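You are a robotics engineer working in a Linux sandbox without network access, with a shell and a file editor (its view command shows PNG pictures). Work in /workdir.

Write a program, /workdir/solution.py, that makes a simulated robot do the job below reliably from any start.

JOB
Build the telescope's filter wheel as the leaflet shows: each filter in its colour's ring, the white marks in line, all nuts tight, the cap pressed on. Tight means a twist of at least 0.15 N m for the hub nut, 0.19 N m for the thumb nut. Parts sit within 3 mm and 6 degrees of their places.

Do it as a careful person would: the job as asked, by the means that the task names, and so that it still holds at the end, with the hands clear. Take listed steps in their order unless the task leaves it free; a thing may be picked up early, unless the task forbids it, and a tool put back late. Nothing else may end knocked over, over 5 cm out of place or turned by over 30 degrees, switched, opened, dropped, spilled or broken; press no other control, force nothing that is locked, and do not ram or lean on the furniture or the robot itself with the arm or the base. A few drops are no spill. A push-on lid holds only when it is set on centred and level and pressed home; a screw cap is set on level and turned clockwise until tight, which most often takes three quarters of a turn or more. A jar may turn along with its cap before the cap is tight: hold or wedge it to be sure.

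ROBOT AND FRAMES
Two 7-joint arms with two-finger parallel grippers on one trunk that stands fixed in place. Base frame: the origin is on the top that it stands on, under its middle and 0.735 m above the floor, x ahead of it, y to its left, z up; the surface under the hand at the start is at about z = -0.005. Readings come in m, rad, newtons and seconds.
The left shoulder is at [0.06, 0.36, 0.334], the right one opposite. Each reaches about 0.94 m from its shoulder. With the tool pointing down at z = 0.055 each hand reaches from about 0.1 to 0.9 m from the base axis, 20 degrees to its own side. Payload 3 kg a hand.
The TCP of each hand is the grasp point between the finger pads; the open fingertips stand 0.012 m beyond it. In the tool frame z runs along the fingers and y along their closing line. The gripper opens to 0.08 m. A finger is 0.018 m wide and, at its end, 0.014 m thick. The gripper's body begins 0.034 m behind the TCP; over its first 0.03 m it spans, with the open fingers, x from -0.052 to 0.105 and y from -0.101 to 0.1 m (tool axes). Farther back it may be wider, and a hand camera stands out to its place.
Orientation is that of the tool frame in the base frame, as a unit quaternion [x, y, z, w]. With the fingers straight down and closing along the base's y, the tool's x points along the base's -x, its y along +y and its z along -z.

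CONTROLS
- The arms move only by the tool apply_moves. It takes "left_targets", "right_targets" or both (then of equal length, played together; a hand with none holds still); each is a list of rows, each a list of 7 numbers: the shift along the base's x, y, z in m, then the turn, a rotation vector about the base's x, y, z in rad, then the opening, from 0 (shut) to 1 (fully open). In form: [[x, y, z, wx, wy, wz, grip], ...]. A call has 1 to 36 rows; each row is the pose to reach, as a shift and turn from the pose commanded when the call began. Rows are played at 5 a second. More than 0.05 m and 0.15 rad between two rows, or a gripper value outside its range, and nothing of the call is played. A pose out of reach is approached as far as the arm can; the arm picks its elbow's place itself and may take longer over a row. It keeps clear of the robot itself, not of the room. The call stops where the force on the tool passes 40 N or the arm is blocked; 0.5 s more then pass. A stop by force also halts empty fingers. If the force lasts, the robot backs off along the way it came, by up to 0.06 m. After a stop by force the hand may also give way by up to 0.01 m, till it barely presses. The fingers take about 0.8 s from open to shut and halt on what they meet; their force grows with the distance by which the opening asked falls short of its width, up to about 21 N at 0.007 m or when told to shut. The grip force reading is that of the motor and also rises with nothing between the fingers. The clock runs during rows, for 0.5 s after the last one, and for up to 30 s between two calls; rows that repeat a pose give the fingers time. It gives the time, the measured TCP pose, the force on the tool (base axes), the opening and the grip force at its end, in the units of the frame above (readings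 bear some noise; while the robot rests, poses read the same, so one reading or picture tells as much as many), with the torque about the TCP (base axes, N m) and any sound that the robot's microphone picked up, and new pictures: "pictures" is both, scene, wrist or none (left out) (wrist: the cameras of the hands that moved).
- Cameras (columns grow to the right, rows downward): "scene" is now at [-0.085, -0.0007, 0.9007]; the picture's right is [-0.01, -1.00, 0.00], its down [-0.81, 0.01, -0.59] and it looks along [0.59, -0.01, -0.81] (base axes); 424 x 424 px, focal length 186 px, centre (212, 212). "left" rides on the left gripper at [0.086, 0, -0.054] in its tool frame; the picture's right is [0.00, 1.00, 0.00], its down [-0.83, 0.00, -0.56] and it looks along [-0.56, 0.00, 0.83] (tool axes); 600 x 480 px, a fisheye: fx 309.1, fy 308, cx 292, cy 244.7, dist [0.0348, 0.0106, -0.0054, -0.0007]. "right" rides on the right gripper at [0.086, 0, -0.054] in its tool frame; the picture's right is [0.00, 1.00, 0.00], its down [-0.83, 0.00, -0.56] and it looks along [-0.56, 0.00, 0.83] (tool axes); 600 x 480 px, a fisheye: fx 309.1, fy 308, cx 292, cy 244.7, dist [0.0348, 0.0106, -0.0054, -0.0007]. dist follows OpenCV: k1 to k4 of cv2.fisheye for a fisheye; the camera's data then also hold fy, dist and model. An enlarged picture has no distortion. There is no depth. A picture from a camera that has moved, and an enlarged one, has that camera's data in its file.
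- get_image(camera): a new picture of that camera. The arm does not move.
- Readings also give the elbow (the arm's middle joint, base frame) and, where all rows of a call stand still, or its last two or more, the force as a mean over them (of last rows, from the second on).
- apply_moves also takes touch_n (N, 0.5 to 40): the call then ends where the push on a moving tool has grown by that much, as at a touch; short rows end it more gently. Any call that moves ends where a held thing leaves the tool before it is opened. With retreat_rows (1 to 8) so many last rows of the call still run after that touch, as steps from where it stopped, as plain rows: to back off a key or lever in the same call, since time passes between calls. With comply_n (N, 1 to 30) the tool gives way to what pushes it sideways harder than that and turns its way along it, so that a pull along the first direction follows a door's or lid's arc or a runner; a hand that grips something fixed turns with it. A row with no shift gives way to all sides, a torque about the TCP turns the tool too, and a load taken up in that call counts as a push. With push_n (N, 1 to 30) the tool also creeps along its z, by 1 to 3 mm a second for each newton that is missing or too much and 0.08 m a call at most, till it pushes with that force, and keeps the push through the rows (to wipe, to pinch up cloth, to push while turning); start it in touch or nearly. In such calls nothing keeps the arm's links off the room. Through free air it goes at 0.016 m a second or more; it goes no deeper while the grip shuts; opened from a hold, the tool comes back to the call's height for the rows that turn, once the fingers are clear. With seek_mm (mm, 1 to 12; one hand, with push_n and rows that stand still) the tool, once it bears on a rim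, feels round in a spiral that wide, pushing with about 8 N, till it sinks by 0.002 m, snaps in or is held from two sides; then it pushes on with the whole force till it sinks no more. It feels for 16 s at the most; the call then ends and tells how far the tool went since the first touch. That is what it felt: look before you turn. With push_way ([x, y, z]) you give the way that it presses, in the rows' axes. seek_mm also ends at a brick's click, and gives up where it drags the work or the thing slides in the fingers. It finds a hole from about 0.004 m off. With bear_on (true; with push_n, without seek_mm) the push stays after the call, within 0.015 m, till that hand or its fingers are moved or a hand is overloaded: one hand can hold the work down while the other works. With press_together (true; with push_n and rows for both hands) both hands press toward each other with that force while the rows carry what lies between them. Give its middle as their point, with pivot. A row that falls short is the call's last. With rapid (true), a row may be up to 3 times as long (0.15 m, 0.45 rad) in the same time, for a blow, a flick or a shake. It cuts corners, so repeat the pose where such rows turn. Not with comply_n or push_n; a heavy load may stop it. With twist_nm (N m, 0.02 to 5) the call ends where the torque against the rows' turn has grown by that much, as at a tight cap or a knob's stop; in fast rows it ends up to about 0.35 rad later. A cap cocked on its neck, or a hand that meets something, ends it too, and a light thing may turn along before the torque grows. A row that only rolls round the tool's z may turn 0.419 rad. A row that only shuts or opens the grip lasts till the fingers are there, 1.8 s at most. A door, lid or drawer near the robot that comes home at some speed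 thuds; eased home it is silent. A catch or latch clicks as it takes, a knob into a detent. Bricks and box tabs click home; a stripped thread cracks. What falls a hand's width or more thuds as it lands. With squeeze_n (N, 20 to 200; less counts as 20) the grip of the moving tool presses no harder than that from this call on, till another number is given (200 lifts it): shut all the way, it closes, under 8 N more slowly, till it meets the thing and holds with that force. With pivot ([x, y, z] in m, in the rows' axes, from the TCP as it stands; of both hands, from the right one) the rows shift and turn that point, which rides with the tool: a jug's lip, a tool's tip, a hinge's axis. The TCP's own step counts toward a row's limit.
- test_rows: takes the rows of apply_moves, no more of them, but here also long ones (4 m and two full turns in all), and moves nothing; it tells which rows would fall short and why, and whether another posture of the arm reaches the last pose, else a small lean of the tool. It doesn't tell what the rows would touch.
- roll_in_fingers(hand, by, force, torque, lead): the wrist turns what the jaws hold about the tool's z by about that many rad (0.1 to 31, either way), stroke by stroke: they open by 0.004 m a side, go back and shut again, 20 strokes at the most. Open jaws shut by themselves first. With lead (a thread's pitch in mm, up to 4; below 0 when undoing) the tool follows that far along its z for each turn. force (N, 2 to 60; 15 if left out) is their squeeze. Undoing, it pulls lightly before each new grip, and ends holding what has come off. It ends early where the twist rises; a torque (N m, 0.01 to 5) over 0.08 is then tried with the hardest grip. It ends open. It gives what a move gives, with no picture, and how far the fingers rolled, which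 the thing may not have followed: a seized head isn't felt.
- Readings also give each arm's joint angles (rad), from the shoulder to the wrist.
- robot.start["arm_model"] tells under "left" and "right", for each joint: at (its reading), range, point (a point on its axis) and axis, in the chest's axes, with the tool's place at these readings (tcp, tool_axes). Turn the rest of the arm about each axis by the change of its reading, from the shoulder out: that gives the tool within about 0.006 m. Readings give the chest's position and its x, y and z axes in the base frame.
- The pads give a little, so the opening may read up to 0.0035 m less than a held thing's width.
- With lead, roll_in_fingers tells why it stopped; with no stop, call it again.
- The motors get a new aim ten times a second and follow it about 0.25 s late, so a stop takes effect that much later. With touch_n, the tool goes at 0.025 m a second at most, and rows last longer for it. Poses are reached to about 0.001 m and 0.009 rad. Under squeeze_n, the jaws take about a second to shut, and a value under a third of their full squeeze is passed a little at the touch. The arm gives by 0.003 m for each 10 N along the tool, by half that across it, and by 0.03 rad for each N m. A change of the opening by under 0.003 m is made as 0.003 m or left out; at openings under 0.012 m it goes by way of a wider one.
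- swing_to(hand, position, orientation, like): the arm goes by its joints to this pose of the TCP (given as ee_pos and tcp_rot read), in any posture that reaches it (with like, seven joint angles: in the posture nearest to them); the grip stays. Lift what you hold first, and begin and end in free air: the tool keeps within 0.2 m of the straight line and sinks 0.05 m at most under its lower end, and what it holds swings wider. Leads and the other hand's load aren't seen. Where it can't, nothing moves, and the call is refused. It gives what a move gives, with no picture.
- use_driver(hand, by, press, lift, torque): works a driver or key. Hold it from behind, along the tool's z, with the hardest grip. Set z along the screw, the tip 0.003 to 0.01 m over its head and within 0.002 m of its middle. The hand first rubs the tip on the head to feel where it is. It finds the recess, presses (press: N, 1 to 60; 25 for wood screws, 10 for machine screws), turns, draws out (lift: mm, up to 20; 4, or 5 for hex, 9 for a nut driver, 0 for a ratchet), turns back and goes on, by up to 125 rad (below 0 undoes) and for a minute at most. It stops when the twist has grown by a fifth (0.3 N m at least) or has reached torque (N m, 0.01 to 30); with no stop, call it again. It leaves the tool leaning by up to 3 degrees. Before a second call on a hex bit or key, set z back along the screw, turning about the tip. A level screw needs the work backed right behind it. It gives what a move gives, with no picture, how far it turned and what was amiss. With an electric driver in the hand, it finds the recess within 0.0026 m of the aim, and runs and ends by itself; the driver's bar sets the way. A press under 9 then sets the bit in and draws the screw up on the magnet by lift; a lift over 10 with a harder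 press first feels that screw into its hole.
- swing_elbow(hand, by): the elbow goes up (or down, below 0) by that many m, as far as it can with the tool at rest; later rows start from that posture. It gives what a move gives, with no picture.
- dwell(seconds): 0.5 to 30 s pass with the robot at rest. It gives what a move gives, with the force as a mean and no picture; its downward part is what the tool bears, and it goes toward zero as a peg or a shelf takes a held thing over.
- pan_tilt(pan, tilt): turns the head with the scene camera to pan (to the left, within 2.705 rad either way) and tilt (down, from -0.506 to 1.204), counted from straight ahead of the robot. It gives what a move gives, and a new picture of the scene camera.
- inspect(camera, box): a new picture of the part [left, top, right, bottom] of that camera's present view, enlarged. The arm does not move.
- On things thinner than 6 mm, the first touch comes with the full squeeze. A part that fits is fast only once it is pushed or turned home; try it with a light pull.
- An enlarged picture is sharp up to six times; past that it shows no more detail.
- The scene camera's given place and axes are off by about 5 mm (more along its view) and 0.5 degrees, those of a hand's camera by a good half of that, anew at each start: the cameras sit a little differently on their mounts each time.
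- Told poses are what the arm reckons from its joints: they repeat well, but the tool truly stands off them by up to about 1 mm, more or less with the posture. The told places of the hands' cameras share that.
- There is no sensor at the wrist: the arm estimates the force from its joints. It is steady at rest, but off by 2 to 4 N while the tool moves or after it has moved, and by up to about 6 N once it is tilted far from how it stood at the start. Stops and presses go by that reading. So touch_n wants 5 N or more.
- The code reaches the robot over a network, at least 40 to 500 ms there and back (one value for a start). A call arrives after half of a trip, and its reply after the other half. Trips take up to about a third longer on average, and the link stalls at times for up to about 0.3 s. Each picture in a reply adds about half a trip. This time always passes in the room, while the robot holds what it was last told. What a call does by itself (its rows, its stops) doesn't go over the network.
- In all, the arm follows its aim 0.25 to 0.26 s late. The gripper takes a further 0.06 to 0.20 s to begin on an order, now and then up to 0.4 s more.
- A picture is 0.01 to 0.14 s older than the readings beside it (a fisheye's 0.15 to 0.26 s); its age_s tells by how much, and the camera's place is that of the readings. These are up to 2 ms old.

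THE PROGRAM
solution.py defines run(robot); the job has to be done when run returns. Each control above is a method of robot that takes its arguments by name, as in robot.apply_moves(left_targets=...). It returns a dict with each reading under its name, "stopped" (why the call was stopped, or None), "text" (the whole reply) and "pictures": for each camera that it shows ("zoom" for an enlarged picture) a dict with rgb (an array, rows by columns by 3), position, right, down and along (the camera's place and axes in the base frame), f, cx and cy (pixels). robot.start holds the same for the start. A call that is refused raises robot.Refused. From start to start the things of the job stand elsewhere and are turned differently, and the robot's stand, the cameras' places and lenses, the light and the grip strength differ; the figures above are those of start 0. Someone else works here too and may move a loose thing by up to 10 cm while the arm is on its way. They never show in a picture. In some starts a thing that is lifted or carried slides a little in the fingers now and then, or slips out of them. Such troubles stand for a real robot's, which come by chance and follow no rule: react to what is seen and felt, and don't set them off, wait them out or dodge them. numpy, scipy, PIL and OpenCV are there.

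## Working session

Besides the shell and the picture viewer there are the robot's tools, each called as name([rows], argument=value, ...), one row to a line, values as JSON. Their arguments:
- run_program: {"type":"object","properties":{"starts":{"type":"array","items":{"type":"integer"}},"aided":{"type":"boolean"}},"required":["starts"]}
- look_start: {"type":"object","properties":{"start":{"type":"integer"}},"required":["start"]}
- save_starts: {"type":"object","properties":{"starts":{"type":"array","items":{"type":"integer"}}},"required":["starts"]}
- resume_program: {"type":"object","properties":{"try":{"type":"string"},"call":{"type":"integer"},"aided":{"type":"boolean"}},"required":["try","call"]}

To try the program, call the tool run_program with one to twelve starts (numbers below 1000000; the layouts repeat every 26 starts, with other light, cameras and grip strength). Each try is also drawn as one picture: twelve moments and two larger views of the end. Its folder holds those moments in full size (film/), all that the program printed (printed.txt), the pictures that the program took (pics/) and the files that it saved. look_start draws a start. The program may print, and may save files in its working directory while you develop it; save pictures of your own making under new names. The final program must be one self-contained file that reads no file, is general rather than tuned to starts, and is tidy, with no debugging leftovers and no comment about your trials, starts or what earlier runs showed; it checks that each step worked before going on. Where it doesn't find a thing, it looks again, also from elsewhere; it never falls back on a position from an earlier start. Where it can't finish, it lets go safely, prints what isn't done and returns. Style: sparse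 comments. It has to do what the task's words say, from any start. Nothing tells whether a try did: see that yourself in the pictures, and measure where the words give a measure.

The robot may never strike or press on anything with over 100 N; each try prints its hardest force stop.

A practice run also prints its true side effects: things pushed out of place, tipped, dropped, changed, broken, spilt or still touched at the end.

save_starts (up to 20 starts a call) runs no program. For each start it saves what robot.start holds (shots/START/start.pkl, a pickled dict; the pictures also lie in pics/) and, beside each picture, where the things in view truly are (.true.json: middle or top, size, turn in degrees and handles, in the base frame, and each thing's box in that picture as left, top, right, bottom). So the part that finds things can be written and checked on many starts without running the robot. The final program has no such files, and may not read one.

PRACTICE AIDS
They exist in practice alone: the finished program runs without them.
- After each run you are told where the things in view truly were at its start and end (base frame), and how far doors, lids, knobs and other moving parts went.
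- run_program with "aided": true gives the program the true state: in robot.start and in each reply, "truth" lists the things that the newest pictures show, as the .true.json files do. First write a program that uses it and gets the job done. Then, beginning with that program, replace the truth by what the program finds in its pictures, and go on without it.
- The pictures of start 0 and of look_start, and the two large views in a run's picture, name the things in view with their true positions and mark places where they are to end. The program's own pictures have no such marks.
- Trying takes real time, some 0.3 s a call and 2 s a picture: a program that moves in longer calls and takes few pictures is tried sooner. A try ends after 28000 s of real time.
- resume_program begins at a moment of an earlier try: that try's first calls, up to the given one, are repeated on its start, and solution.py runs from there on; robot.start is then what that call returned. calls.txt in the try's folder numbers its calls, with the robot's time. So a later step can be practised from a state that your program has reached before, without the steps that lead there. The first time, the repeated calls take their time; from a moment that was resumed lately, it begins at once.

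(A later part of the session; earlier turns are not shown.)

View /workdir/dev/m.png

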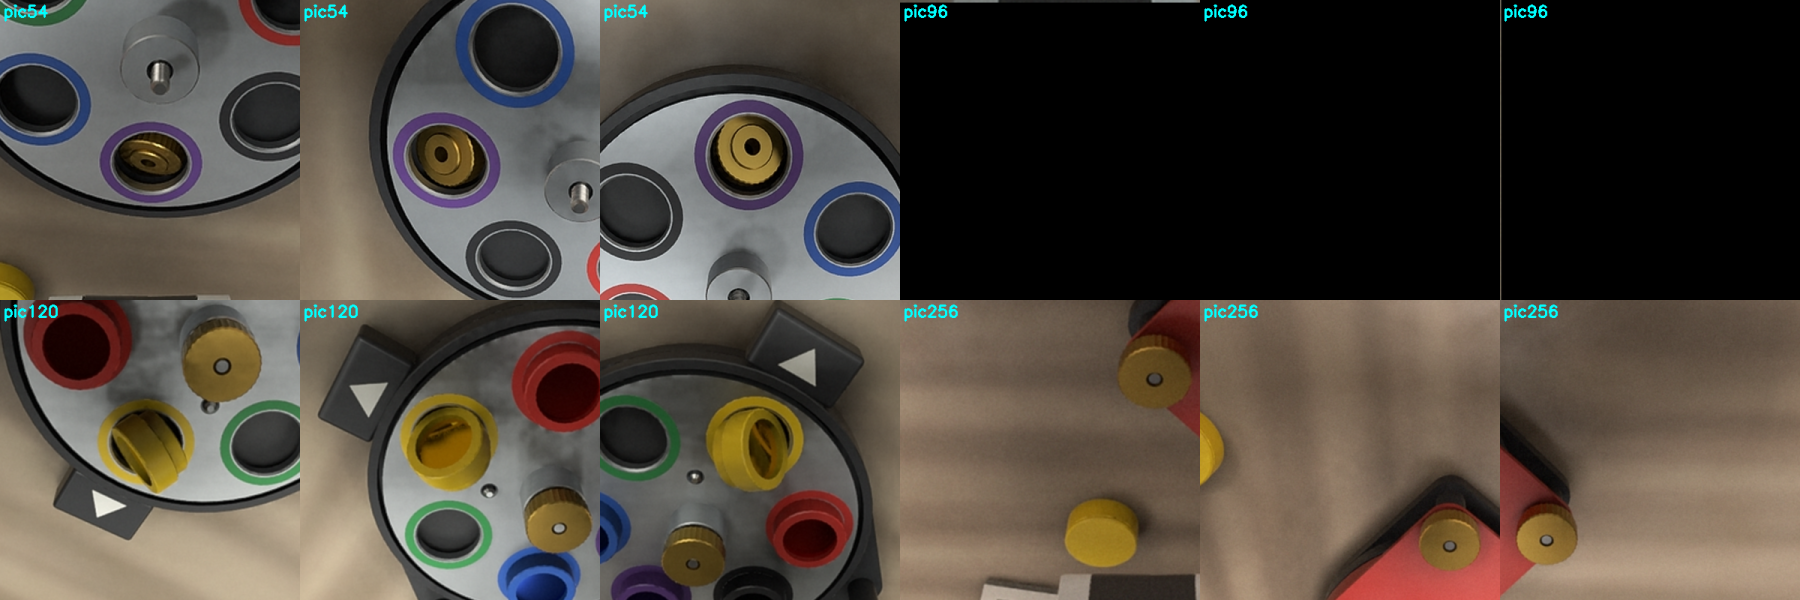

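```bash
cd /workdir && wc -l src/*.py && cat src/10_head.py src/20_shapes.py src/30_vision.py
```

```text
   90 src/10_head.py
  109 src/20_shapes.py
  298 src/30_vision.py
  215 src/40_arm.py
  191 src/50_bench.py
  215 src/60_finder.py
  417 src/70_job.py
 1535 total
"""Builds the solar filter wheel: wheel, hub nut, six filters, cover, two thumb nuts, dust cap.

Parts are found by fitting their edges to pictures of the hand cameras, whose mounts are measured
first. Each part is looked at before it is gripped, in the fingers, and again in its seat.
Lengths are in metres; a pose is a 4 x 4 matrix, and a part's origin is the middle of its foot.
"""
import contextlib
import copy
import itertools

import cv2
import numpy as np
from scipy.spatial.transform import Rotation

TURN = 2 * np.pi
UP = np.array([0.0, 0.0, 1.0])


class Setback(Exception):
    """A step did not work out; it may be tried again after a new look."""


class DeadEnd(Exception):
    """The job can't be finished."""


# ---------------------------------------------------------------- poses

def frame(position=(0, 0, 0), turn=(0, 0, 0)):
    pose = np.eye(4)
    pose[:3, :3] = cv2.Rodrigues(np.array(turn, float))[0]
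    pose[:3, 3] = position
    return pose


def level(x, y, z, yaw=0.0):
    return frame((x, y, z), (0, 0, yaw))


def shifted(pose, shift):
    return frame(shift) @ pose


def spun(pose, yaws):
    return np.array([pose @ level(0, 0, 0, yaw) for yaw in yaws])


def inverse(pose):
    return np.linalg.inv(pose)


def carry(pose, points):
    return np.asarray(points) @ pose[:3, :3].T + pose[:3, 3]


def turn_between(start, end):
    return Rotation.from_matrix(end[:3, :3] @ start[:3, :3].T).as_rotvec()


def nudged(pose, shift, turn):
    """The pose shifted, and turned about its own origin, in the outer axes."""
    result = frame(turn=turn) @ pose
    result[:3, 3] = pose[:3, 3] + shift
    return result


def yaw_of(pose):
    return np.arctan2(pose[1, 0], pose[0, 0])


def lean_of(pose):
    return np.arccos(np.clip(pose[2, 2], -1, 1))


def wrap(angle):
    return (angle + np.pi) % TURN - np.pi


def norm(vectors):
    return np.linalg.norm(vectors, axis=-1)


def unit(vectors):
    return vectors / (norm(vectors)[..., None] + 1e-12)


def heading(angle):
    return np.array([np.cos(angle), np.sin(angle), 0.0])


# ---------------------------------------------------------------- shapes of the parts

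class Shape:
    """What a kind of part looks like, and where it is gripped.

    edges: samples (point, tangent). solids: upright cylinders (x, y, radius, foot, top) that hide
    what is behind them; hull adds those that only take up room. paint: (points, colour) pairs.
    folds: how often its outline repeats in a turn, 0 if it is round. width: that of its handle.
    tips: how far the fingertips stay over its foot. underside: edges that show only from below.
    """

    def __init__(self, edges, solids=(), hull=(), paint=(), folds=0, width=0.0, tips=0.0, underside=()):
        self.edges, self.all_edges = np.vstack(edges), np.vstack([*edges, *underside])
        self.solids, self.hull = list(solids), [*solids, *hull]
        self.paint, self.folds, self.width, self.tips = paint, folds, width, tips
        self.radius, self.height = norm(self.edges[:, :2]).max(), self.edges[:, 2].max()


def circle(radius, z, count, centre=(0, 0), arc=(0, TURN)):
    angle = arc[0] + (np.arange(count) + 0.5) / count * (arc[1] - arc[0])
    cos, sin, zero = np.cos(angle), np.sin(angle), np.zeros(count)
    return np.stack([centre[0] + radius * cos, centre[1] + radius * sin, zero + z, -sin, cos, zero], 1)


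def line(start, end, count):
    start, end = np.array(start, float), np.array(end, float)
    points = np.linspace(start, end, count + 2)[1:-1]
    return np.hstack([points, np.tile(unit(end - start), (count, 1))])


def white_mark(half_width, base, tip, z):
    corners = [(-half_width, base, z), (half_width, base, z), (0, tip, z)]
    return [line(corners[i - 1], corners[i], 12) for i in range(3)]


def eared_outline(z):
    body, ear = 0.078, 0.011
    half = np.arccos((body - ear) / STUD_X)
    edges = []
    for side in (0, np.pi):
        stud = STUD_X * heading(side)
        edges += [circle(body, z, 30, arc=(side + half, side + np.pi - half)),
                  circle(ear, z, 10, stud, (side - half, side + half))]
        edges += [line(body * heading(a) + z * UP, stud + ear * heading(a) + z * UP, 14)
                  for a in (side - half, side + half)]
    return edges


def ears(foot, top):
    return [(k * STUD_X, 0, 0.078 - 0.067 * abs(k), foot, top) for k in (-1, -0.85, -0.6, -0.3, 0.3, 0.6, 0.85, 1)]


def nut_shape(height, ridges=0):
    foot = height - 0.0086
    knurl = [line(point, point + 0.008 * UP, 3) for point in circle(0.0128, foot, ridges)[:, :3]]
    return Shape([circle(0.003, height, 30), circle(0.0128, height - 0.00055, 60), circle(0.0128, foot, 60), *knurl],
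                 [(0, 0, 0.013, foot, height)], width=0.026, tips=height - 0.009,
                 underside=[circle(0.003, 0, 20), circle(0.0068, 0, 30)])


def on_sheet(across, up):
    return np.array([-0.5 * up, across, 0.007 + 0.866 * up])


STUD_X = 0.092
STUDS = [(STUD_X, 0), (-STUD_X, 0)]
TUBE = (0, 0.05)
INDEX_PIN = 0.026 * heading(-TURN / 6)
COLOURS = ("blue", "purple", "black", "red", "yellow", "green")
RINGS = [0.05 * heading(TURN * (k + 0.5) / 6) for k in range(6)]
SPINDLE_TOP, STUD_TOP, HUB_TOP, PLATE_TOP, TUBE_TOP = 0.046, 0.0485, 0.021, 0.0145, 0.0326
WHEEL_SEAT, COVER_SEAT, CAP_SEAT = 0.014, 0.0202, 0.0208

HOUSING = Shape(
    [circle(0.0308, 0.01385, 80), circle(0.0739, 0.0198, 80), circle(0.078, 0.0198, 60),
     circle(0.01335, 0.011, 30, TUBE), circle(0.002, SPINDLE_TOP, 10),
     *(circle(0.002, STUD_TOP, 10, stud) for stud in STUDS),
     *(circle(0.007, 0.032, 14, stud) for stud in STUDS),
     *white_mark(0.0087, -0.0818, -0.0942, 0.0186), *eared_outline(0.011)],
    [(0, 0, 0.078, 0, 0.011), (0, 0, 0.004, 0, 0.033), (0, 0, 0.003, 0, SPINDLE_TOP),
     *((*stud, 0.007, 0, 0.032) for stud in STUDS), *((*stud, 0.003, 0, STUD_TOP) for stud in STUDS)],
    hull=[(0, 0, 0.078, 0, 0.02), *ears(0, 0.011), *((x, -0.089, 0.015, 0, 0.0186) for x in (-0.008, 0.008))],
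    paint=[(circle(0.052, 0.011, 40), "black")], folds=2)
WHEEL = Shape(
    [circle(0.0715, 0.006, 90), circle(0.0042, HUB_TOP, 20), circle(0.00367, 0.006, 20, INDEX_PIN),
     *(circle(0.0197, 0.006, 40, ring) for ring in RINGS)],
    [(0, 0, 0.0715, 0, 0.006), (0, 0, 0.013, 0, HUB_TOP)],
    paint=[(circle(0.0177, 0.006, 24, ring), colour) for ring, colour in zip(RINGS, COLOURS)],
    folds=6, width=0.026, tips=0.008)
COVER = Shape(
    [*eared_outline(PLATE_TOP), *white_mark(0.0089, -0.0617, -0.0744, PLATE_TOP),
     *(circle(0.00333, PLATE_TOP, 16, stud) for stud in STUDS), circle(0.019, 0.0335, 30),
     circle(0.0155, TUBE_TOP, 36, TUBE), circle(0.01315, TUBE_TOP, 36, TUBE)],
    [(0, 0, 0.078, 0, PLATE_TOP), (0, 0, 0.019, 0, 0.0343), (*TUBE, 0.0158, 0, TUBE_TOP),
     *ears(PLATE_TOP - 0.003, PLATE_TOP)],
    paint=[(circle(0.058, PLATE_TOP, 40), "red")], folds=2, width=0.041, tips=0.017)
FILTER = Shape([circle(0.0118, 0.016, 50), circle(0.0159, 0.0155, 60), circle(0.0159, 0.0064, 60)],
               [(0, 0, 0.016, 0.0064, 0.016), (0, 0, 0.014, 0, 0.016)], width=0.032, tips=0.008,
               underside=[circle(0.0119, 0, 50), circle(0.0138, 0, 50)])
CAP = Shape([circle(0.0176, 0.014, 30), circle(0.01845, 0.0132, 70), circle(0.01845, 0.0005, 70)],
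            [(0, 0, 0.01845, 0.0005, 0.014)], width=0.037, tips=0.002, underside=[circle(0.0162, 0, 60)])
HUB_NUT, THUMB_NUT = nut_shape(0.011), nut_shape(0.013)
KNURLED = {nut: nut_shape(nut.height, 30) for nut in (HUB_NUT, THUMB_NUT)}

SHEET_HALF, SHEET_LENGTH, STAND_DEPTH = 0.21, 0.297, 0.195
SHEET_CORNERS = [on_sheet(side * SHEET_HALF, top * SHEET_LENGTH) for side, top in ((-1, 0), (1, 0), (1, 1), (-1, 1))]
LEAFLET = Shape([line(SHEET_CORNERS[k - 1], SHEET_CORNERS[k], 40) for k in range(4)])


# ---------------------------------------------------------------- pictures

def tint_of(hue, saturation):
    return saturation * np.exp(1j * np.radians(hue))


TINTS = {"blue": tint_of(221, 0.58), "purple": tint_of(270, 0.45), "black": tint_of(0, 0.03),
         "red": tint_of(1, 0.62), "yellow": tint_of(46, 0.7), "green": tint_of(135, 0.52)}


def behind_cylinders(points, eye, solids, margin):
    hidden = np.zeros(len(points), bool)
    rays = eye - points
    for x, y, radius, foot, top in solids:
        enter, leave = np.sort(([[foot - min(margin, 0)], [top + margin]] - points[:, 2]) / (rays[:, 2] + 1e-9), 0)
        enter = np.maximum(enter, 0)
        to_axis = (x, y) - points[:, :2]
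        nearest = np.clip((to_axis * rays[:, :2]).sum(1) / (norm(rays[:, :2]) ** 2 + 1e-12), enter, leave)
        hidden |= (leave > 0) & (norm(rays[:, :2] * nearest[:, None] - to_axis) < radius + margin)
    return hidden


def behind_box(points, eye, low, high):
    rays = points - eye + 1e-12
    first, second = (np.array(low) - eye) / rays, (np.array(high) - eye) / rays
    enter, leave = np.minimum(first, second).max(-1), np.maximum(first, second).min(-1)
    return (enter < leave) & (enter < 1) & (leave > 0)


class Camera:
    """A hand camera where it stands: told pose, measured error of the mount, lens, and the hand."""

    def __init__(self, lens, told, mount, tool, gap):
        self.lens, self.told, self.mount, self.tool, self.gap = lens, told, mount, tool, gap
        self.screens, self.white = [], np.ones(3)

    @property
    def pose(self):
        return self.told @ self.mount

    @property
    def eye(self):
        return self.pose[:3, 3]

    def project(self, points):
        x, y, z = np.moveaxis(carry(inverse(self.pose), points), -1, 0)
        lens = self.lens
        if lens.get("model") == "fisheye":
            off_axis = np.hypot(x, y) + 1e-12
            angle = np.minimum(np.arctan2(off_axis, z), 1.4)
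            scale = angle * np.polyval([*lens["dist"][::-1], 1], angle ** 2) / off_axis
        else:
            scale = 1 / np.maximum(z, 1e-4)
        return np.stack([lens["cx"] - 0.5 + lens["f"] * scale * x,
                         lens["cy"] - 0.5 + lens.get("fy", lens["f"]) * scale * y], -1)

    def sees(self, points):
        """Which points lie in the picture, and neither behind the hand nor behind a screen."""
        pixels = self.project(points)
        size = np.array(self.lens["rgb"].shape[1::-1])
        seen = ((pixels > 3) & (pixels < size - 4)).all(-1)
        seen &= unit(points - self.eye) @ self.pose[:3, 2] > np.cos(1.04)
        to_tool = inverse(self.tool)
        local, eye = carry(to_tool, points), carry(to_tool, self.eye)
        seen &= ~behind_box(local, eye, (-0.03, -0.11, -0.1), (0.026, 0.11, -0.032))
        for side in (-1, 1):
            inner = self.gap / 2 + 0.0005
            for thick, front in ((0.018, 0.013), (0.03, -0.008)):
                seen &= ~behind_box(local, eye, (-0.012, side * inner, -0.04),
                                    (0.012, side * (inner + thick), front))
        for shape, pose in self.screens:
            back = inverse(pose)
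            seen &= ~behind_cylinders(carry(back, points), carry(back, self.eye), shape.solids, 0.0015)
        return seen


class Shot(Camera):
    def __init__(self, picture, mount, tool, gap):
        told = frame(picture["position"])
        told[:3, :3] = np.stack([picture["right"], picture["down"], picture["along"]], 1)
        super().__init__(picture, told, mount, tool, gap)
        self.image = cv2.GaussianBlur(np.asarray(picture["rgb"], np.float32), (0, 0), 0.8)

    def colours(self, points):
        """The picture at a grid of points (rows by columns by 3)."""
        pixels = self.project(points).astype(np.float32)
        return cv2.remap(self.image, pixels, None, cv2.INTER_LINEAR, borderMode=cv2.BORDER_REPLICATE)

    def tints(self, points):
        hsv = cv2.cvtColor(self.colours(points) / np.float32(self.white), cv2.COLOR_RGB2HSV)
        return tint_of(hsv[..., 0], hsv[..., 1])

    def likeness(self, grid, colour):
        seen = self.sees(grid.reshape(-1, 3)).reshape(grid.shape[:2])
        return seen * np.exp(-(abs(self.tints(grid) - TINTS[colour]) / 0.3) ** 2)

    def facing_edges(self, shape, pose):
        eye = carry(inverse(pose), self.eye)
        edges = shape.edges if eye[2] > 0 else shape.all_edges
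        edges = edges[~behind_cylinders(edges[:, :3], eye, shape.solids, -0.0006)]
        return np.hstack([carry(pose, edges[:, :3]), edges[:, 3:] @ pose[:3, :3].T])

    def visible_edges(self, shape, pose):
        edges = self.facing_edges(shape, pose)
        return edges[self.sees(edges[:, :3])]

    def edge_map(self, grid):
        """The strength and direction of the picture's edges, redrawn on a level grid."""
        view = 22 * np.sqrt(self.colours(grid) + 12)
        seen = self.sees(grid.reshape(-1, 3)).reshape(grid.shape[:2])
        along_x, along_y = (cv2.Sobel(view, cv2.CV_32F, *order) / 4 for order in ((0, 1), (1, 0)))
        field = np.dstack([(along_x ** 2 - along_y ** 2).sum(2), (2 * along_x * along_y).sum(2)])
        field *= (seen / ((along_x ** 2 + along_y ** 2).sum(2) + 25 ** 2))[..., None]
        return cv2.GaussianBlur(field, (0, 0), 0.8)

    def stencil(self, shape, pose, centre, half, step):
        """What a shape would give in an edge map round centre."""
        edges = self.facing_edges(shape, pose)
        rays = edges[:, :3] - self.eye
        cells = np.rint((self.eye + rays * (centre[2] - self.eye[2]) / rays[:, 2:] - centre)[:, :2] / step)
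        inside = (np.abs(cells) <= half).all(1)
        x, y, _ = unit(edges[:, 3:] - rays * edges[:, 5:] / rays[:, 2:])[inside].T
        stencil = np.zeros((2 * half + 1, 2 * half + 1, 2), np.float32)
        np.add.at(stencil, tuple(cells[inside].astype(int).T + half), np.stack([y * y - x * x, -2 * x * y], 1))
        return stencil


def edge_offsets(shot, shape, pose, reach):
    """For each visible edge sample: how far across the line of sight the picture has that edge."""
    edges = shot.visible_edges(shape, pose)
    points, tangents = edges[:, :3], edges[:, 3:]
    pixel = norm(pose[:3, 3] - shot.eye) / shot.lens["f"]
    if not len(points):
        return points, points, np.zeros(0), np.zeros(0), pixel
    across = unit(np.cross(points - shot.eye, tangents))
    step = max(reach / 10, 0.5 * pixel)
    ticks = np.arange(-12, 13)
    grid = points[:, None] + across[:, None] * (ticks * step)[:, None]
    profile = sum(shot.colours(grid + k * pixel * tangents[:, None]) for k in (-3, -1, 1, 3)) / 4
    profile = 22 * np.sqrt(profile + 12)
    slope = norm(profile[:, 2:] - profile[:, :-2]) * max(1.0, pixel / step)
    before, middle, after = slope[:, :-2], slope[:, 1:-1], slope[:, 2:]
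    peaks = middle * (middle >= before) * (middle > after)
    best = np.arange(len(points)), np.argmax(np.sqrt(peaks) * np.exp(-0.5 * (ticks[2:-2] / 8) ** 2), 1)
    between = 0.5 * (before - after)[best] / ((before - 2 * middle + after)[best] - 1e-6)
    offsets = (best[1] - 10 + np.clip(between, -0.5, 0.5)) * step
    return points, across, offsets, np.clip((peaks[best] - 4) / 12, 0, 1), pixel


RESTING = (0.02, 0.02, 0.0001, 1e-5, 1e-5, 0.2)
LEVEL = (0.02, 0.02, 0.005, 0.001, 0.001, 0.2)
NEARBY = (0.003, 0.003, 0.0003, 0.05, 0.05, 0.05)
LOOSE = (0.01, 0.01, 0.01, 0.1, 0.1, 0.1)


def fit(shots, shape, pose, spread, reach, calibrate=False):
    """The pose at which the shape's edges meet those in the shots, and the share that do.

    spread is the trust in the given pose (shift, then turn). With calibrate, the error of the
    shots' common mount is fitted too.
    """
    prior = np.r_[spread, [0.003] * 3, [0.006] * 3, [0.0002] * (3 * len(shots))]
    prior[6:12] *= 1 if calibrate else 1e-6
    prior[12:] *= 1 if len(shots) > 1 else 1e-6
    total = np.zeros(len(prior))
    start, mount, share = pose, shots[0].mount, 0.0
    for window in np.geomspace(reach, 0.0005, 7):
        slopes, misses, weights, scales = [], [], [], []
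        for k, shot in enumerate(shots):
            own = slice(12 + 3 * k, 15 + 3 * k)
            points, across, offsets, weight, pixel = edge_offsets(shot, shape, shifted(pose, total[own]), window)
            slope = np.zeros((len(points), len(prior)))
            slope[:, :3] = slope[:, own] = across
            slope[:, 3:6] = np.cross(points - pose[:3, 3], across)
            slope[:, 6:9] = -across @ shot.pose[:3, :3]
            slope[:, 9:12] = -np.cross(points - shot.eye, across) @ shot.pose[:3, :3]
            slopes.append(slope)
            misses.append(offsets)
            weights.append(weight)
            scales.append(np.full(len(points), max(window / 4, 0.7 * pixel)))
        slope, miss, weight, scale = (np.concatenate(x) for x in (slopes, misses, weights, scales))
        if len(miss) < 20:
            return pose, 0.0
        change = np.zeros(len(prior))
        for _ in range(6):
            rest = (miss - slope @ change) / scale
            trust = weight / (1 + rest ** 2) / (2 * scale) ** 2
            change = np.linalg.solve(slope.T @ (slope * trust[:, None]) + np.diag(prior ** -2),
                                     slope.T @ (trust * miss) - total / prior ** 2)
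        total += change
        pose = nudged(start, total[:3], total[3:6])
        share = np.mean((np.abs(rest) < 2) & (weight > 0.1))
        if calibrate:
            for shot in shots:
                shot.mount = mount @ frame(total[6:9], total[9:12])
    return pose, share


def sweep(shots, shape, poses, span, step, colour=None):
    """Yields the poses, shifted level within span, at which the edges match; the best first, with its score."""
    centre = np.r_[poses[0][:2, 3], np.median(carry(poses[0], shape.edges[:, :3])[:, 2])]
    half = int((shape.radius + 0.012) / step)
    steps = np.arange(-round(span / step) - half, round(span / step) + half + 1) * step
    shifts = np.stack(np.meshgrid(steps, steps, [0.0], indexing="ij"), -1)[:, :, 0]
    maps = [shot.edge_map(centre + shifts) for shot in shots]
    scores = np.dstack([sum(cv2.matchTemplate(edge_map, shot.stencil(shape, pose, centre, half, step), cv2.TM_CCORR)
                            for shot, edge_map in zip(shots, maps)) for pose in poses])
    best, scores = scores.argmax(2), scores.max(2)
    if colour:
        likeness = sum(shot.likeness(centre + shifts, colour) for shot in shots)
        scores += 0.4 * len(shape.edges) * cv2.GaussianBlur(likeness, (0, 0), 0.008 / step)[half:-half, half:-half]
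    shifts = shifts[half:-half, half:-half]
    while scores.max() > 0:
        cell = np.unravel_index(scores.argmax(), scores.shape)
        found = shifted(poses[best[cell]], shifts[cell])
        yield found, scores[cell] / sum(max(len(shot.visible_edges(shape, found)), 0.3 * len(shape.edges))
                                        for shot in shots)
        scores[norm(shifts - shifts[cell]) < 1.5 * shape.radius] = 0


def match(shot, shape, pose, span=0.012):
    """The pose of a level part near the given one, and how well it shows there (0 to 1)."""
    poses = spun(pose, np.linspace(-0.16, 0.16, 11) if shape.folds else [0])
    pose, score = next(sweep([shot], shape, poses, span, 0.0013 if shape.folds else 0.0007), (pose, 0.0))
    pose, share = fit([shot], shape, pose, LEVEL if shape.folds else RESTING, 0.002)
    return pose, (score + share) / 2


def attitudes(shape):
    """The ways in which a part may lie after a fall, as poses round its middle."""
    leans = (0, 0.2, 0.4) if shape.folds else np.linspace(0, np.pi, 9)
    yaws = np.arange(0, TURN / shape.folds, 0.087) if shape.folds else [0]
    return [pose for lean in leans for way in np.linspace(0, TURN, round(1 + 16 * np.sin(lean)), endpoint=False)
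            for pose in spun(frame(turn=lean * heading(way)) @ frame(-shape.height / 2 * UP), yaws)]


def match_fallen(shots, shape, colour, middle, span):
    """Poses of a part that may lie anyhow and on other things, with their quality; the best first."""
    def showing(pose):
        shares = [len(shot.visible_edges(shape, pose)) / len(shot.facing_edges(shape, pose)) for shot in shots]
        return min(np.mean(shares) / 0.65, 1)

    step, ways, looks = 0.003 if shape.folds else 0.0013, attitudes(shape), KNURLED.get(shape, shape)
    guesses = [guess for height in shape.height / 2 + np.arange(0, 0.055, 0.004) for guess in
               itertools.islice(sweep(shots, looks, shifted(ways, middle + height * UP), span, step, colour), 4)]
    overturned = frame((0, 0, shape.height), (np.pi, 0, 0))
    variants = spun(np.eye(4), np.arange(shape.folds) * TURN / shape.folds) if shape.folds else [np.eye(4), overturned]
    found = []
    for rough, _ in sorted(guesses, key=lambda guess: -guess[1] * showing(guess[0]))[:20]:
        for variant in variants:
            pose, share = fit(shots, shape, rough @ variant, LOOSE, 0.004)
            _, score = next(sweep(shots, looks, [pose], 0, step / 2), (pose, 0.0))
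            # The upright cap's edges are among those of the overturned one, so the latter gets a lead.
            found.append((pose, showing(pose) * (score + 2 * share) / 3 + 0.05 * (shape is CAP and pose[2, 2] < 0)))
    return sorted(found, key=lambda guess: -guess[1])


def colour_at(shot, points):
    points = points[shot.sees(points)]
    if not len(points):
        return None
    tints = shot.tints(points[None])[0]
    tint = tints[abs(tints) >= np.percentile(abs(tints), 35)].mean()
    return min(TINTS, key=lambda name: abs(tint - TINTS[name]))


def colour_of(shot, shape, pose):
    """The colour of a small round part, from the near side of its wall and the face that shows."""
    _, _, radius, foot, top = shape.solids[0]
    x, y, z = carry(inverse(pose), shot.eye)
    near, far = (top, foot) if z > 0 else (foot, top)
    wall = circle(radius, (far + 2 * near) / 3, 20, arc=np.arctan2(y, x) + np.array([-1, 1]))
    return colour_at(shot, carry(pose, np.vstack([wall, circle(radius - 0.002, near, 24)])[:, :3]))


def paint_share(shot, shape, pose):
    return np.mean([colour_at(shot, carry(pose, spots[:, :3])) == colour for spots, colour in shape.paint])


def find_leaflet(shot, table):
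    """The leaflet's pose, by its pattern of paper and drawings, and how well its outline shows."""
    marks = [(y, up, -1.0) for y in (-0.134, 0, 0.134) for up in (0.045, 0.135, 0.215)]
    marks += [(y, up, 1.0) for y in (-0.19, -0.067, 0.06, 0.192) for up in (0.06, 0.105, 0.145, 0.24)]
    marks += [(y, up, -0.5) for y in (-0.232, 0.232) for up in (0.02, 0.08, 0.14)]
    marks += [(y, up, tone) for y in (-0.065, 0.065, 0.19) for up, tone in ((-0.02, -0.5), (0.02, 1.0))]
    points, tones = np.array([on_sheet(y, up) for y, up, _ in marks]), np.array(marks)[:, 2]
    places = np.array(list(itertools.product(np.arange(0.15, 0.7, 0.012), np.arange(-0.5, 0.5, 0.012), [table])))
    guesses = []
    for yaw in np.arange(-0.6, 0.6, 0.06):
        grid = places[:, None] + carry(level(0, 0, 0, yaw), points)
        seen = shot.sees(grid.reshape(-1, 3)).reshape(grid.shape[:2])
        light, tone = (seen * (x - (seen * x).sum(1, keepdims=True) / (seen.sum(1, keepdims=True) + 1e-9))
                       for x in (np.log(shot.colours(grid).min(2) + 40), tones))
        scores = (light * tone).sum(1) / (norm(light) + 0.3)
        guesses.append((scores.max(), level(*places[scores.argmax()], yaw)))
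    return fit([shot], LEAFLET, max(guesses, key=lambda guess: guess[0])[1], LEVEL, 0.02)
```

```bash
cd /workdir && cat src/40_arm.py src/50_bench.py
```

```text
# ---------------------------------------------------------------- arms

def hand_pose(position, yaw, tilt=0.0):
    """Fingers down and the camera toward the robot, turned by yaw; tilt raises the camera's side."""
    return level(*position, yaw) @ frame(turn=(0, np.pi + tilt, 0))


def block(low, high, step):
    return np.array(list(itertools.product(
        *(np.linspace(a, b, 2 + int(abs(b - a) / step)) for a, b in zip(low, high)))))


FULL_GAP, FINGERTIP, PAD_HALF = 0.08, 0.012, 0.009
CREEP_PER_NEWTON = 0.00047
FINGER = np.vstack([block((-PAD_HALF, 0, -0.008), (PAD_HALF, 0.014, FINGERTIP), 0.012),
                    block((-0.01, 0.028, -0.034), (0.01, 0.028, -0.018), 0.015)])
PALM = np.vstack([block((-0.02, -0.098, -0.034), (0.02, 0.098, -0.034), 0.012)[::2],
                  block((-0.025, -0.098, -0.09), (0.025, 0.098, -0.06), 0.1),
                  block((0.065, -0.012, -0.075), (0.1, 0.012, -0.04), 0.02),
                  block((-0.048, -0.03, -0.08), (-0.035, 0.03, -0.048), 0.04)])


def hand_points(opening):
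    """Points on the hand in the tool's frame, and how much room each one needs."""
    finger = FINGER + (0, opening / 2, 0)
    return np.vstack([finger, finger * (1, -1, 1), PALM]), np.repeat([0, 0.008], [2 * len(FINGER), len(PALM)])


class Arm:
    def __init__(self, robot, side):
        self.robot, self.side = robot, side
        start = robot.start
        model = start["arm_model"][side]
        chest, rest = frame(start["chest position"]), frame(model["tcp"])
        chest[:3, :3], rest[:3, :3] = np.transpose(start["chest axes"]), np.transpose(model["tool_axes"])
        self.rest_tool, self.rest_joints = chest @ rest, np.array(model["at"])
        self.pivots, self.axes = carry(chest, model["point"]), unit(model["axis"] @ chest[:3, :3].T)
        self.limits = np.transpose(model["range"]) + [[0.12], [-0.12]]
        self.limits[0, 3] = 0.6
        self.shoulder = self.pivots[0]
        self.outward = np.sign(self.shoulder[1])
        self.heard = ""
        self.read(start)
        self.aim, self.opening, self.still = self.tool, FULL_GAP, False
        self.mount, self.lens, self.white = np.eye(4), start["pictures"][side], np.ones(3)
        self.lens_in_tool = inverse(self.tool) @ Shot(self.lens, self.mount, self.tool, self.gap).told
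        self.held = self.hold = None
        self.table, self.berth = -0.005, 0.0

    def read(self, reply):
        position, turn, self.gap, self.moment, self.elbow, self.joints = (
            np.array(reply[f"{self.side}_{name}"])
            for name in ("ee_pos", "tcp_rot", "finger_gap", "moment", "elbow", "joint angles"))
        self.tool = frame(position, Rotation.from_quat(turn).as_rotvec())
        self.heard += " ".join(line for line in reply["text"].splitlines() if line.startswith("heard"))
        self.still = False
        return reply

    # -- geometry

    def bearing(self, point):
        return np.arctan2(point[1] - self.shoulder[1], point[0] - self.shoulder[0])

    def stretch(self, point):
        return norm(np.asarray(point)[..., :2] - self.shoulder[:2])

    def middle_yaw(self, point):
        return self.bearing(point) + self.outward * self.limits[:, 6].mean()

    def wrist_yaw(self, pose):
        """The hand's yaw, counted on without a jump over the whole range of the wrist."""
        middle = self.middle_yaw(pose[:3, 3])
        return middle + wrap(np.arctan2(-pose[0, 1], pose[1, 1]) - middle)

    def chain(self, joints):
        """Tool poses, joint points and joint axes for rows of joint angles."""
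        link = np.tile(np.eye(4), (len(joints), 1, 1))
        pivots, axes = [], []
        for pivot, axis, angle in zip(self.pivots, self.axes, (joints - self.rest_joints).T):
            pivots.append(link[:, :3, :3] @ pivot + link[:, :3, 3])
            axes.append(link[:, :3, :3] @ axis)
            step = np.tile(np.eye(4), (len(joints), 1, 1))
            step[:, :3, :3] = Rotation.from_rotvec(angle[:, None] * axis).as_matrix()
            step[:, :3, 3] = pivot - step[:, :3, :3] @ pivot
            link = link @ step
        return link @ self.rest_tool, np.stack(pivots, 1), np.stack(axes, 1)

    def postures(self, poses):
        """For each pose: whether the arm reaches it with its elbow on top, and with which angles."""
        poses = np.asarray(poses)
        joints = np.tile([0, 0.5, 0, 1.7, 0, 1.0, 0], (len(poses), 1))
        bearings = self.bearing(poses[:, :3, 3].T)
        joints[:, 0] = -self.outward * bearings
        joints[:, 6] = self.outward * ([self.wrist_yaw(pose) for pose in poses] - bearings)
        for _ in range(16):
            tools, pivots, axes = self.chain(joints)
            turns = Rotation.from_matrix(poses[:, :3, :3] @ tools[:, :3, :3].swapaxes(1, 2)).as_rotvec()
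            miss = np.hstack([poses[:, :3, 3] - tools[:, :3, 3], 0.3 * turns])
            slopes = np.dstack([np.cross(axes, tools[:, None, :3, 3] - pivots), 0.3 * axes])
            slopes[:, 2] = 0
            step = np.linalg.solve(slopes @ slopes.swapaxes(1, 2) + 1e-4 * np.eye(7), slopes @ miss[..., None])[..., 0]
            joints = np.clip(joints + step / np.maximum(1, norm(step) / 0.7)[:, None], *self.limits)
        return norm(miss) < 0.0005, joints

    def bulk(self, joints):
        """Balls that cover wrist, forearm and elbow: their middles for each posture, and their radii."""
        tools, pivots, axes = self.chain(joints)
        wrist, elbow = pivots[:, 5], pivots[:, 3]
        forearm = axes[:, 4] * np.sign(((elbow - wrist) * axes[:, 4]).sum(1))[:, None]
        balls = [(tools[:, :3, 3] - back * tools[:, :3, 2], 0.05) for back in (0.11, 0.16, 0.21, 0.25)]
        balls += [(wrist + back * forearm + aside * axes[:, 5], 0.035 if back else 0.052)
                  for aside in (-0.075, 0, 0.075) for back in (0, 0.06, 0.11, 0.16)]
        balls += [(wrist + back * forearm, 0.064) for back in (0.2, 0.26, 0.32)]
        balls += [(elbow + aside * axes[:, 3], 0.062) for aside in (-0.06, 0, 0.06)]
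        middles, radii = zip(*balls)
        return np.stack(middles, 1), np.array(radii) + self.berth

    # -- moves

    def glide(self, start, end, step=0.045):
        """Poses on the straight way from start to end, turning the way that the wrist allows."""
        first, last = self.wrist_yaw(start), self.wrist_yaw(end)
        upright = level(0, 0, 0, -first) @ start
        upright[:3, 3] = 0
        lean = turn_between(upright, level(0, 0, 0, -last) @ end)
        shift = end[:3, 3] - start[:3, 3]
        count = 1 + int(max(norm(shift) / step, (abs(last - first) + norm(lean)) / 0.14))
        return [level(*start[:3, 3] + k * shift, first + k * (last - first)) @ frame(turn=k * lean) @ upright
                for k in np.arange(1, count + 1) / count]

    def play(self, poses, **options):
        """Moves through the poses and tells whether that was stopped.

        Rows count from the commanded pose, which is never told: aim is kept as an estimate of it.
        """
        for first in range(0, len(poses), 20):
            batch = poses[first:first + 20]
            rows = [[*pose[:3, 3] - self.aim[:3, 3], *turn_between(self.aim, pose), self.opening / FULL_GAP]
                    for pose in batch]
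            reply = self.read(self.robot.apply_moves(**{f"{self.side}_targets": np.round(rows, 6).tolist()}, **options))
            shift, turn = self.tool[:3, 3] - batch[-1][:3, 3], turn_between(batch[-1], self.tool)
            if "push_n" in options and not reply["stopped"]:
                self.aim = shifted(batch[-1], (shift[2] - CREEP_PER_NEWTON * options["push_n"]) * UP)
            elif reply["stopped"] or norm(shift) > 0.002 or norm(turn) > 0.03:
                self.aim = self.tool
            else:
                share = 0.4 if norm(rows[-1][:3]) > 0.01 else 0.0
                self.aim = nudged(batch[-1], share * shift, share * turn)
            if "leant on" in reply["text"]:
                self.berth += 0.012
                raise Setback("the arm touched something")
            if reply["stopped"]:
                return True
        return False

    def move(self, pose, step=0.03, **options):
        start = shifted(self.aim, (self.tool - self.aim)[2, 3] * UP)
        return self.play(self.glide(start, pose, step), **options)

    def wiggle(self, pose):
        """Works a part that has caught on a rim at this pose to and fro, sinking slowly, till it slips on."""
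        along, across = (heading(self.wrist_yaw(pose) + yaw) for yaw in (0, TURN / 4))
        way = [shifted(pose, height * UP - 0.002 * np.cos(0.7 * k) * along + 0.0012 * np.sin(0.43 * k) * across)
               for k, height in enumerate(np.linspace(0.001, -0.0025, 39))]
        self.play(way + [shifted(pose, -0.0025 * UP)])

    def rise(self, height, step=0.02, **options):
        return self.move(shifted(self.aim, height * UP), step, **options)

    def feel_down(self, pose):
        """Goes to the pose and on till something is touched; gives how far above the pose that was."""
        self.move(shifted(pose, -0.004 * UP), 0.003, touch_n=7)
        return self.tool[2, 3] - pose[2, 3]

    def press(self, force, rows=8, **options):
        self.play([self.aim] * rows, push_n=force, push_way=[0, 0, -1], **options)

    def open_to(self, opening):
        self.opening = min(float(opening), FULL_GAP)
        self.read(self.robot.apply_moves(**{f"{self.side}_targets": [[0.0] * 6 + [self.opening / FULL_GAP]]}))

    def raise_elbow(self):
        reached, joints = self.postures([self.tool])
        if reached[0] and norm(self.chain(joints)[1][0, 3] - self.elbow) > 0.06:
            self.read(self.robot.swing_elbow(hand=self.side, by=0.2))

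    def settle(self):
        if not self.still:
            self.read(self.robot.dwell(seconds=0.5))
        self.still = True

    # -- pictures

    def camera(self, tool):
        camera = Camera(self.lens, tool @ self.lens_in_tool, self.mount, tool, self.gap)
        camera.screens = [(self.held.shape, tool @ self.hold)] if self.held else []
        return camera

    def shoot(self, point=None, radius=None):
        """A picture of the hand's camera, enlarged to the given radius round a point if that fits."""
        self.settle()
        camera = self.camera(self.tool)
        half = np.inf if point is None else self.lens["f"] * np.arctan(radius / norm(point - camera.eye))
        if half < 190:
            size = np.array(self.lens["rgb"].shape[1::-1])
            middle = np.clip(camera.project(point), half, size - half)
            box = [int(edge) for edge in (*middle - half, *middle + half)]
            picture = self.robot.inspect(camera=self.side, box=box)["pictures"]["zoom"]
        else:
            picture = self.robot.get_image(camera=self.side)["pictures"][self.side]
        shot = Shot(picture, self.mount, self.tool, self.gap)
        shot.screens, shot.white = camera.screens, self.white
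        return shot


# ---------------------------------------------------------------- the bench: what is where, and room to move

class Part:
    """A part, where it was last seen, and its seat on the part that carries it.

    entry: the height over the seat at which it can first touch; proud: at which it comes to rest.
    """

    def __init__(self, name, shape, colour=None, base=None, seat=(0, 0, 0), entry=0.0, proud=0.0):
        self.name, self.shape, self.colour = name, shape, colour
        self.base, self.seat, self.entry, self.proud = base, frame(seat), entry, proud
        self.is_nut, self.hover = shape in (HUB_NUT, THUMB_NUT), 0.1 if shape.folds else 0.075
        self.pose, self.missed, self.turned = np.eye(4), 0, 0.0
        self.known = self.felt = self.fell = False
        self.seated = self.done = base is None

    @property
    def goal(self):
        return self.base.pose @ self.seat

    def stands_on(self, table):
        return abs(self.pose[2, 3] - table) < 0.004 and lean_of(self.pose) < 0.06


CARRY_HEIGHT = 0.068
YAWS = np.arange(24) * TURN / 24
GRIP_PLAY, RELEASE_PLAY = 0.012, 0.005

# Grips as (tilt against the part's axis, how far the pads stop short of it), the best first.
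UPRIGHT = [(0.0, 0.0)]
FITTING = UPRIGHT + [(0.15, 0.0), (0.3, 0.0)]
FETCHING = FITTING + [(0.45, 0.0), (0.6, 0.0), (0.75, 0.0), (0.85, 0.0), (0.65, 0.004), (0.7, 0.007)]
SIDEWAYS = [(TURN / 4 + tilt, 0.0) for tilt in (-0.15, 0.0, 0.2)]
OVERTURNED = [(np.pi + tilt, 0.0) for tilt in (0.0, 0.25, 0.5)]


def grip_on(shape, yaw, tilt, short=0.0):
    """The tool's pose in the frame of a part that it grips with the ends of its pads."""
    corner = PAD_HALF * (abs(np.cos(tilt)) + abs(np.sin(tilt)))
    if np.cos(tilt) > 0.5:
        height = max(shape.tips - 0.6 * short, 0.0012) + corner
    else:
        height = shape.height - (0.002 + corner if np.cos(tilt) < -0.5 else 0.004)
    return hand_pose(height * UP + short * heading(yaw), yaw, tilt) @ frame((0, 0, PAD_HALF - FINGERTIP))


class Bench:
    def __init__(self, robot):
        self.arms = [Arm(robot, side) for side in ("left", "right")]
        self.leaflet, self.cramped = None, False
        self.housing = housing = Part("housing", HOUSING)
        self.wheel = wheel = Part("wheel", WHEEL, None, housing, WHEEL_SEAT * UP, SPINDLE_TOP - WHEEL_SEAT)
        self.cover = cover = Part("cover", COVER, None, housing, COVER_SEAT * UP, STUD_TOP - COVER_SEAT)
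        self.parts = [
            housing, wheel, Part("hub nut", HUB_NUT, "yellow", wheel, HUB_TOP * UP, 0.011, 0.006),
            *(Part(f"{colour} filter", FILTER, colour, wheel, ring, 0.006) for colour, ring in zip(COLOURS, RINGS)),
            cover,
            *(Part(f"thumb nut {k + 1}", THUMB_NUT, "yellow", cover, (*stud, PLATE_TOP), 0.014, 0.006)
              for k, stud in enumerate(STUDS)),
            Part("dust cap", CAP, "yellow", cover, (*TUBE, CAP_SEAT), TUBE_TOP - CAP_SEAT, 0.002)]

    def standing(self, but=None):
        held = [arm.held for arm in self.arms]
        return [part for part in self.parts if part.known and part is not but and part not in held]

    @property
    def top(self):
        """The uppermost large part of what is built up, by which all of that is seen."""
        return [part for part in self.parts if part.seated and part.shape.folds][-1]

    def joined(self, part):
        return [other for other in self.parts if other.seated] if part.seated else [part]

    def note(self, part, pose):
        change = pose @ inverse(part.pose)
        for other in self.joined(part):
            other.pose, other.known, other.missed = change @ other.pose, True, 0

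    def forget(self, part):
        for other in self.joined(part):
            other.known, other.felt = False, other.felt and other.fell

    def off_leaflet(self, points):
        if self.leaflet is None:
            return np.ones(np.shape(points)[:-1])
        x, y, z = np.moveaxis(carry(inverse(self.leaflet), points), -1, 0)
        profile = np.max([x, 0.866 * x + 0.5 * z - 0.004, z - SHEET_CORNERS[2][2], -STAND_DEPTH - x], 0)
        return np.hypot(np.maximum(profile, 0), np.maximum(np.abs(y) - SHEET_HALF, 0))

    @staticmethod
    def off_parts(points, things):
        """How far points are from (shape, pose) pairs; height counts fivefold, being better known."""
        room = np.ones(np.shape(points)[:-1])
        for shape, pose in things:
            local = carry(inverse(pose), points)
            for x, y, radius, _, top in shape.hull:
                aside = np.hypot(local[..., 0] - x, local[..., 1] - y) - radius
                beyond = np.maximum(local[..., 2] - top, -0.005 - local[..., 2])
                room = np.minimum(room, np.maximum(aside, 5 * beyond))
        return room

    def things(self, but=None):
        return [(part.shape, part.pose) for part in self.standing(but)]

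    def strain(self, arm, tools, opening, things, load=None):
        """How awkward each pose is for the arm; endless where it is out of reach or hits something."""
        reached, joints = arm.postures(tools)
        reached &= np.array(tools)[:, 1, 3] * arm.outward > -0.25
        local, needs = hand_points(opening)
        points = np.array([carry(tool, local) for tool in tools])
        room = np.minimum(self.off_parts(points, things), 6 * (points[..., 2] - min(other.table for other in self.arms)))
        room = (np.minimum(room, self.off_leaflet(points) - 0.012) - needs).min(1)
        middles, radii = arm.bulk(joints)
        clear = np.minimum(self.off_leaflet(middles) - (-0.001 if self.cramped else 0.008),
                           self.off_parts(middles - radii[:, None] * UP, things))
        room = np.minimum(room, (clear - radii).min(1) / 3)
        if load is not None:
            room = np.minimum(room, self.off_leaflet([carry(tool, load) for tool in tools]).min(1))
        cost = (np.maximum(0.01 - room, 0) / 0.004 + 2 * np.maximum(1.2 - joints[:, 3], 0)
                + 0.05 * (joints[:, 6] - arm.limits[:, 6].mean()) ** 2)
        return np.where(reached & (room > 0.002), cost, np.inf)

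    def strain_now(self, arm, tools):
        load = carry(arm.hold, arm.held.shape.edges[::4, :3]) if arm.held else None
        return self.strain(arm, tools, max(arm.gap, arm.opening), self.things(), load)

    def routes(self, arm, goal):
        """Ways to a pose over all parts: low ones first, straight or turning the hand on the way."""
        hang = -(arm.aim[:3, :3] @ arm.hold[:3, 3])[2] if arm.held else 0.018
        for extra in (0, 0.04, 0.09, 0.16, 0.25):
            start, end = (shifted(pose, max(0, arm.table + CARRY_HEIGHT + hang + extra - pose[2, 3]) * UP)
                          for pose in (arm.aim, goal))
            yield [start, end]
            halfway = (start[:3, 3] + end[:3, 3]) / 2
            middles = [np.r_[(arm.shoulder + stretch * heading(arm.bearing(halfway) + swing))[:2], halfway[2]]
                       for stretch in (0.48, 0.6, 0.72) for swing in (-0.4, 0, 0.4)]
            for middle in sorted(middles, key=lambda middle: norm(middle - halfway)):
                yield [start, *(shifted(pose, middle - pose[:3, 3]) for pose in (start, end)), end]

    def go(self, arm, goal):
        for route in self.routes(arm, goal):
            across = [pose for leg in zip(route, route[1:]) for pose in arm.glide(*leg, 0.04)]
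            if np.isfinite(self.strain_now(arm, across)).all():
                if arm.play(arm.glide(arm.aim, route[0], 0.03) + across + arm.glide(route[-1], goal, 0.03)):
                    raise Setback("the arm was stopped on its way")
                arm.raise_elbow()
                return
        raise Setback("there is no clear way")

    def park(self, arm):
        pose = hand_pose((0.52, 0.47 * arm.outward, 0.33), 0, 0.35)
        if norm(arm.aim[:3, 3] - pose[:3, 3]) > 0.02:
            self.go(arm, pose)

    def travel(self, arm, goal):
        for other in self.arms:
            if other is not arm:
                self.park(other)
        self.go(arm, goal)

    def grip_costs(self, arm, part, pose, grips, play):
        """The strain of each grip round a part, where the hand can also hover over it."""
        tools = pose @ grips
        costs = self.strain(arm, tools, part.shape.width + play, self.things(but=part) + [(part.shape, pose)])
        if np.isfinite(costs).any():
            hovering = shifted(tools, (arm.table + part.hover - pose[2, 3]) * UP)
            costs[np.isinf(self.strain(arm, hovering, part.shape.width + play, []))] = np.inf
        return costs

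    def plan_carry(self, part, start, end, kinds, arms=None):
        """The arm and grip that take a part most easily from one pose to another, or None."""
        least, plan = np.inf, None
        for rank, kind in enumerate(kinds):
            grips = np.array([grip_on(part.shape, yaw, *kind) for yaw in YAWS])
            for arm in (arms or self.arms) if rank < least else []:
                costs = rank + self.grip_costs(arm, part, start, grips, GRIP_PLAY)
                if np.isfinite(costs).any():
                    leaving = self.grip_costs(arm, part, end, grips, RELEASE_PLAY)
                    costs += 2 * (leaving if part.shape.folds else leaving.min())
                if costs.min() < least:
                    least, plan = costs.min(), (arm, grips[costs.argmin()])
        return plan

    def free_spots(self, part, near, table):
        """Poses on the table with room all round for a part, the nearest first."""
        spots = np.array(list(itertools.product(np.arange(0.3, 0.82, 0.02), np.arange(-0.46, 0.48, 0.02), [table])))
        room = np.minimum(self.off_parts(spots, self.things(but=part)), self.off_leaflet(spots) - 0.03)
        spots = spots[room > part.shape.radius + (0.012 if part.shape.folds else 0.025)]
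        return [level(*spot, yaw_of(near)) for spot in spots[np.argsort(norm(spots - near[:3, 3]))]]
```

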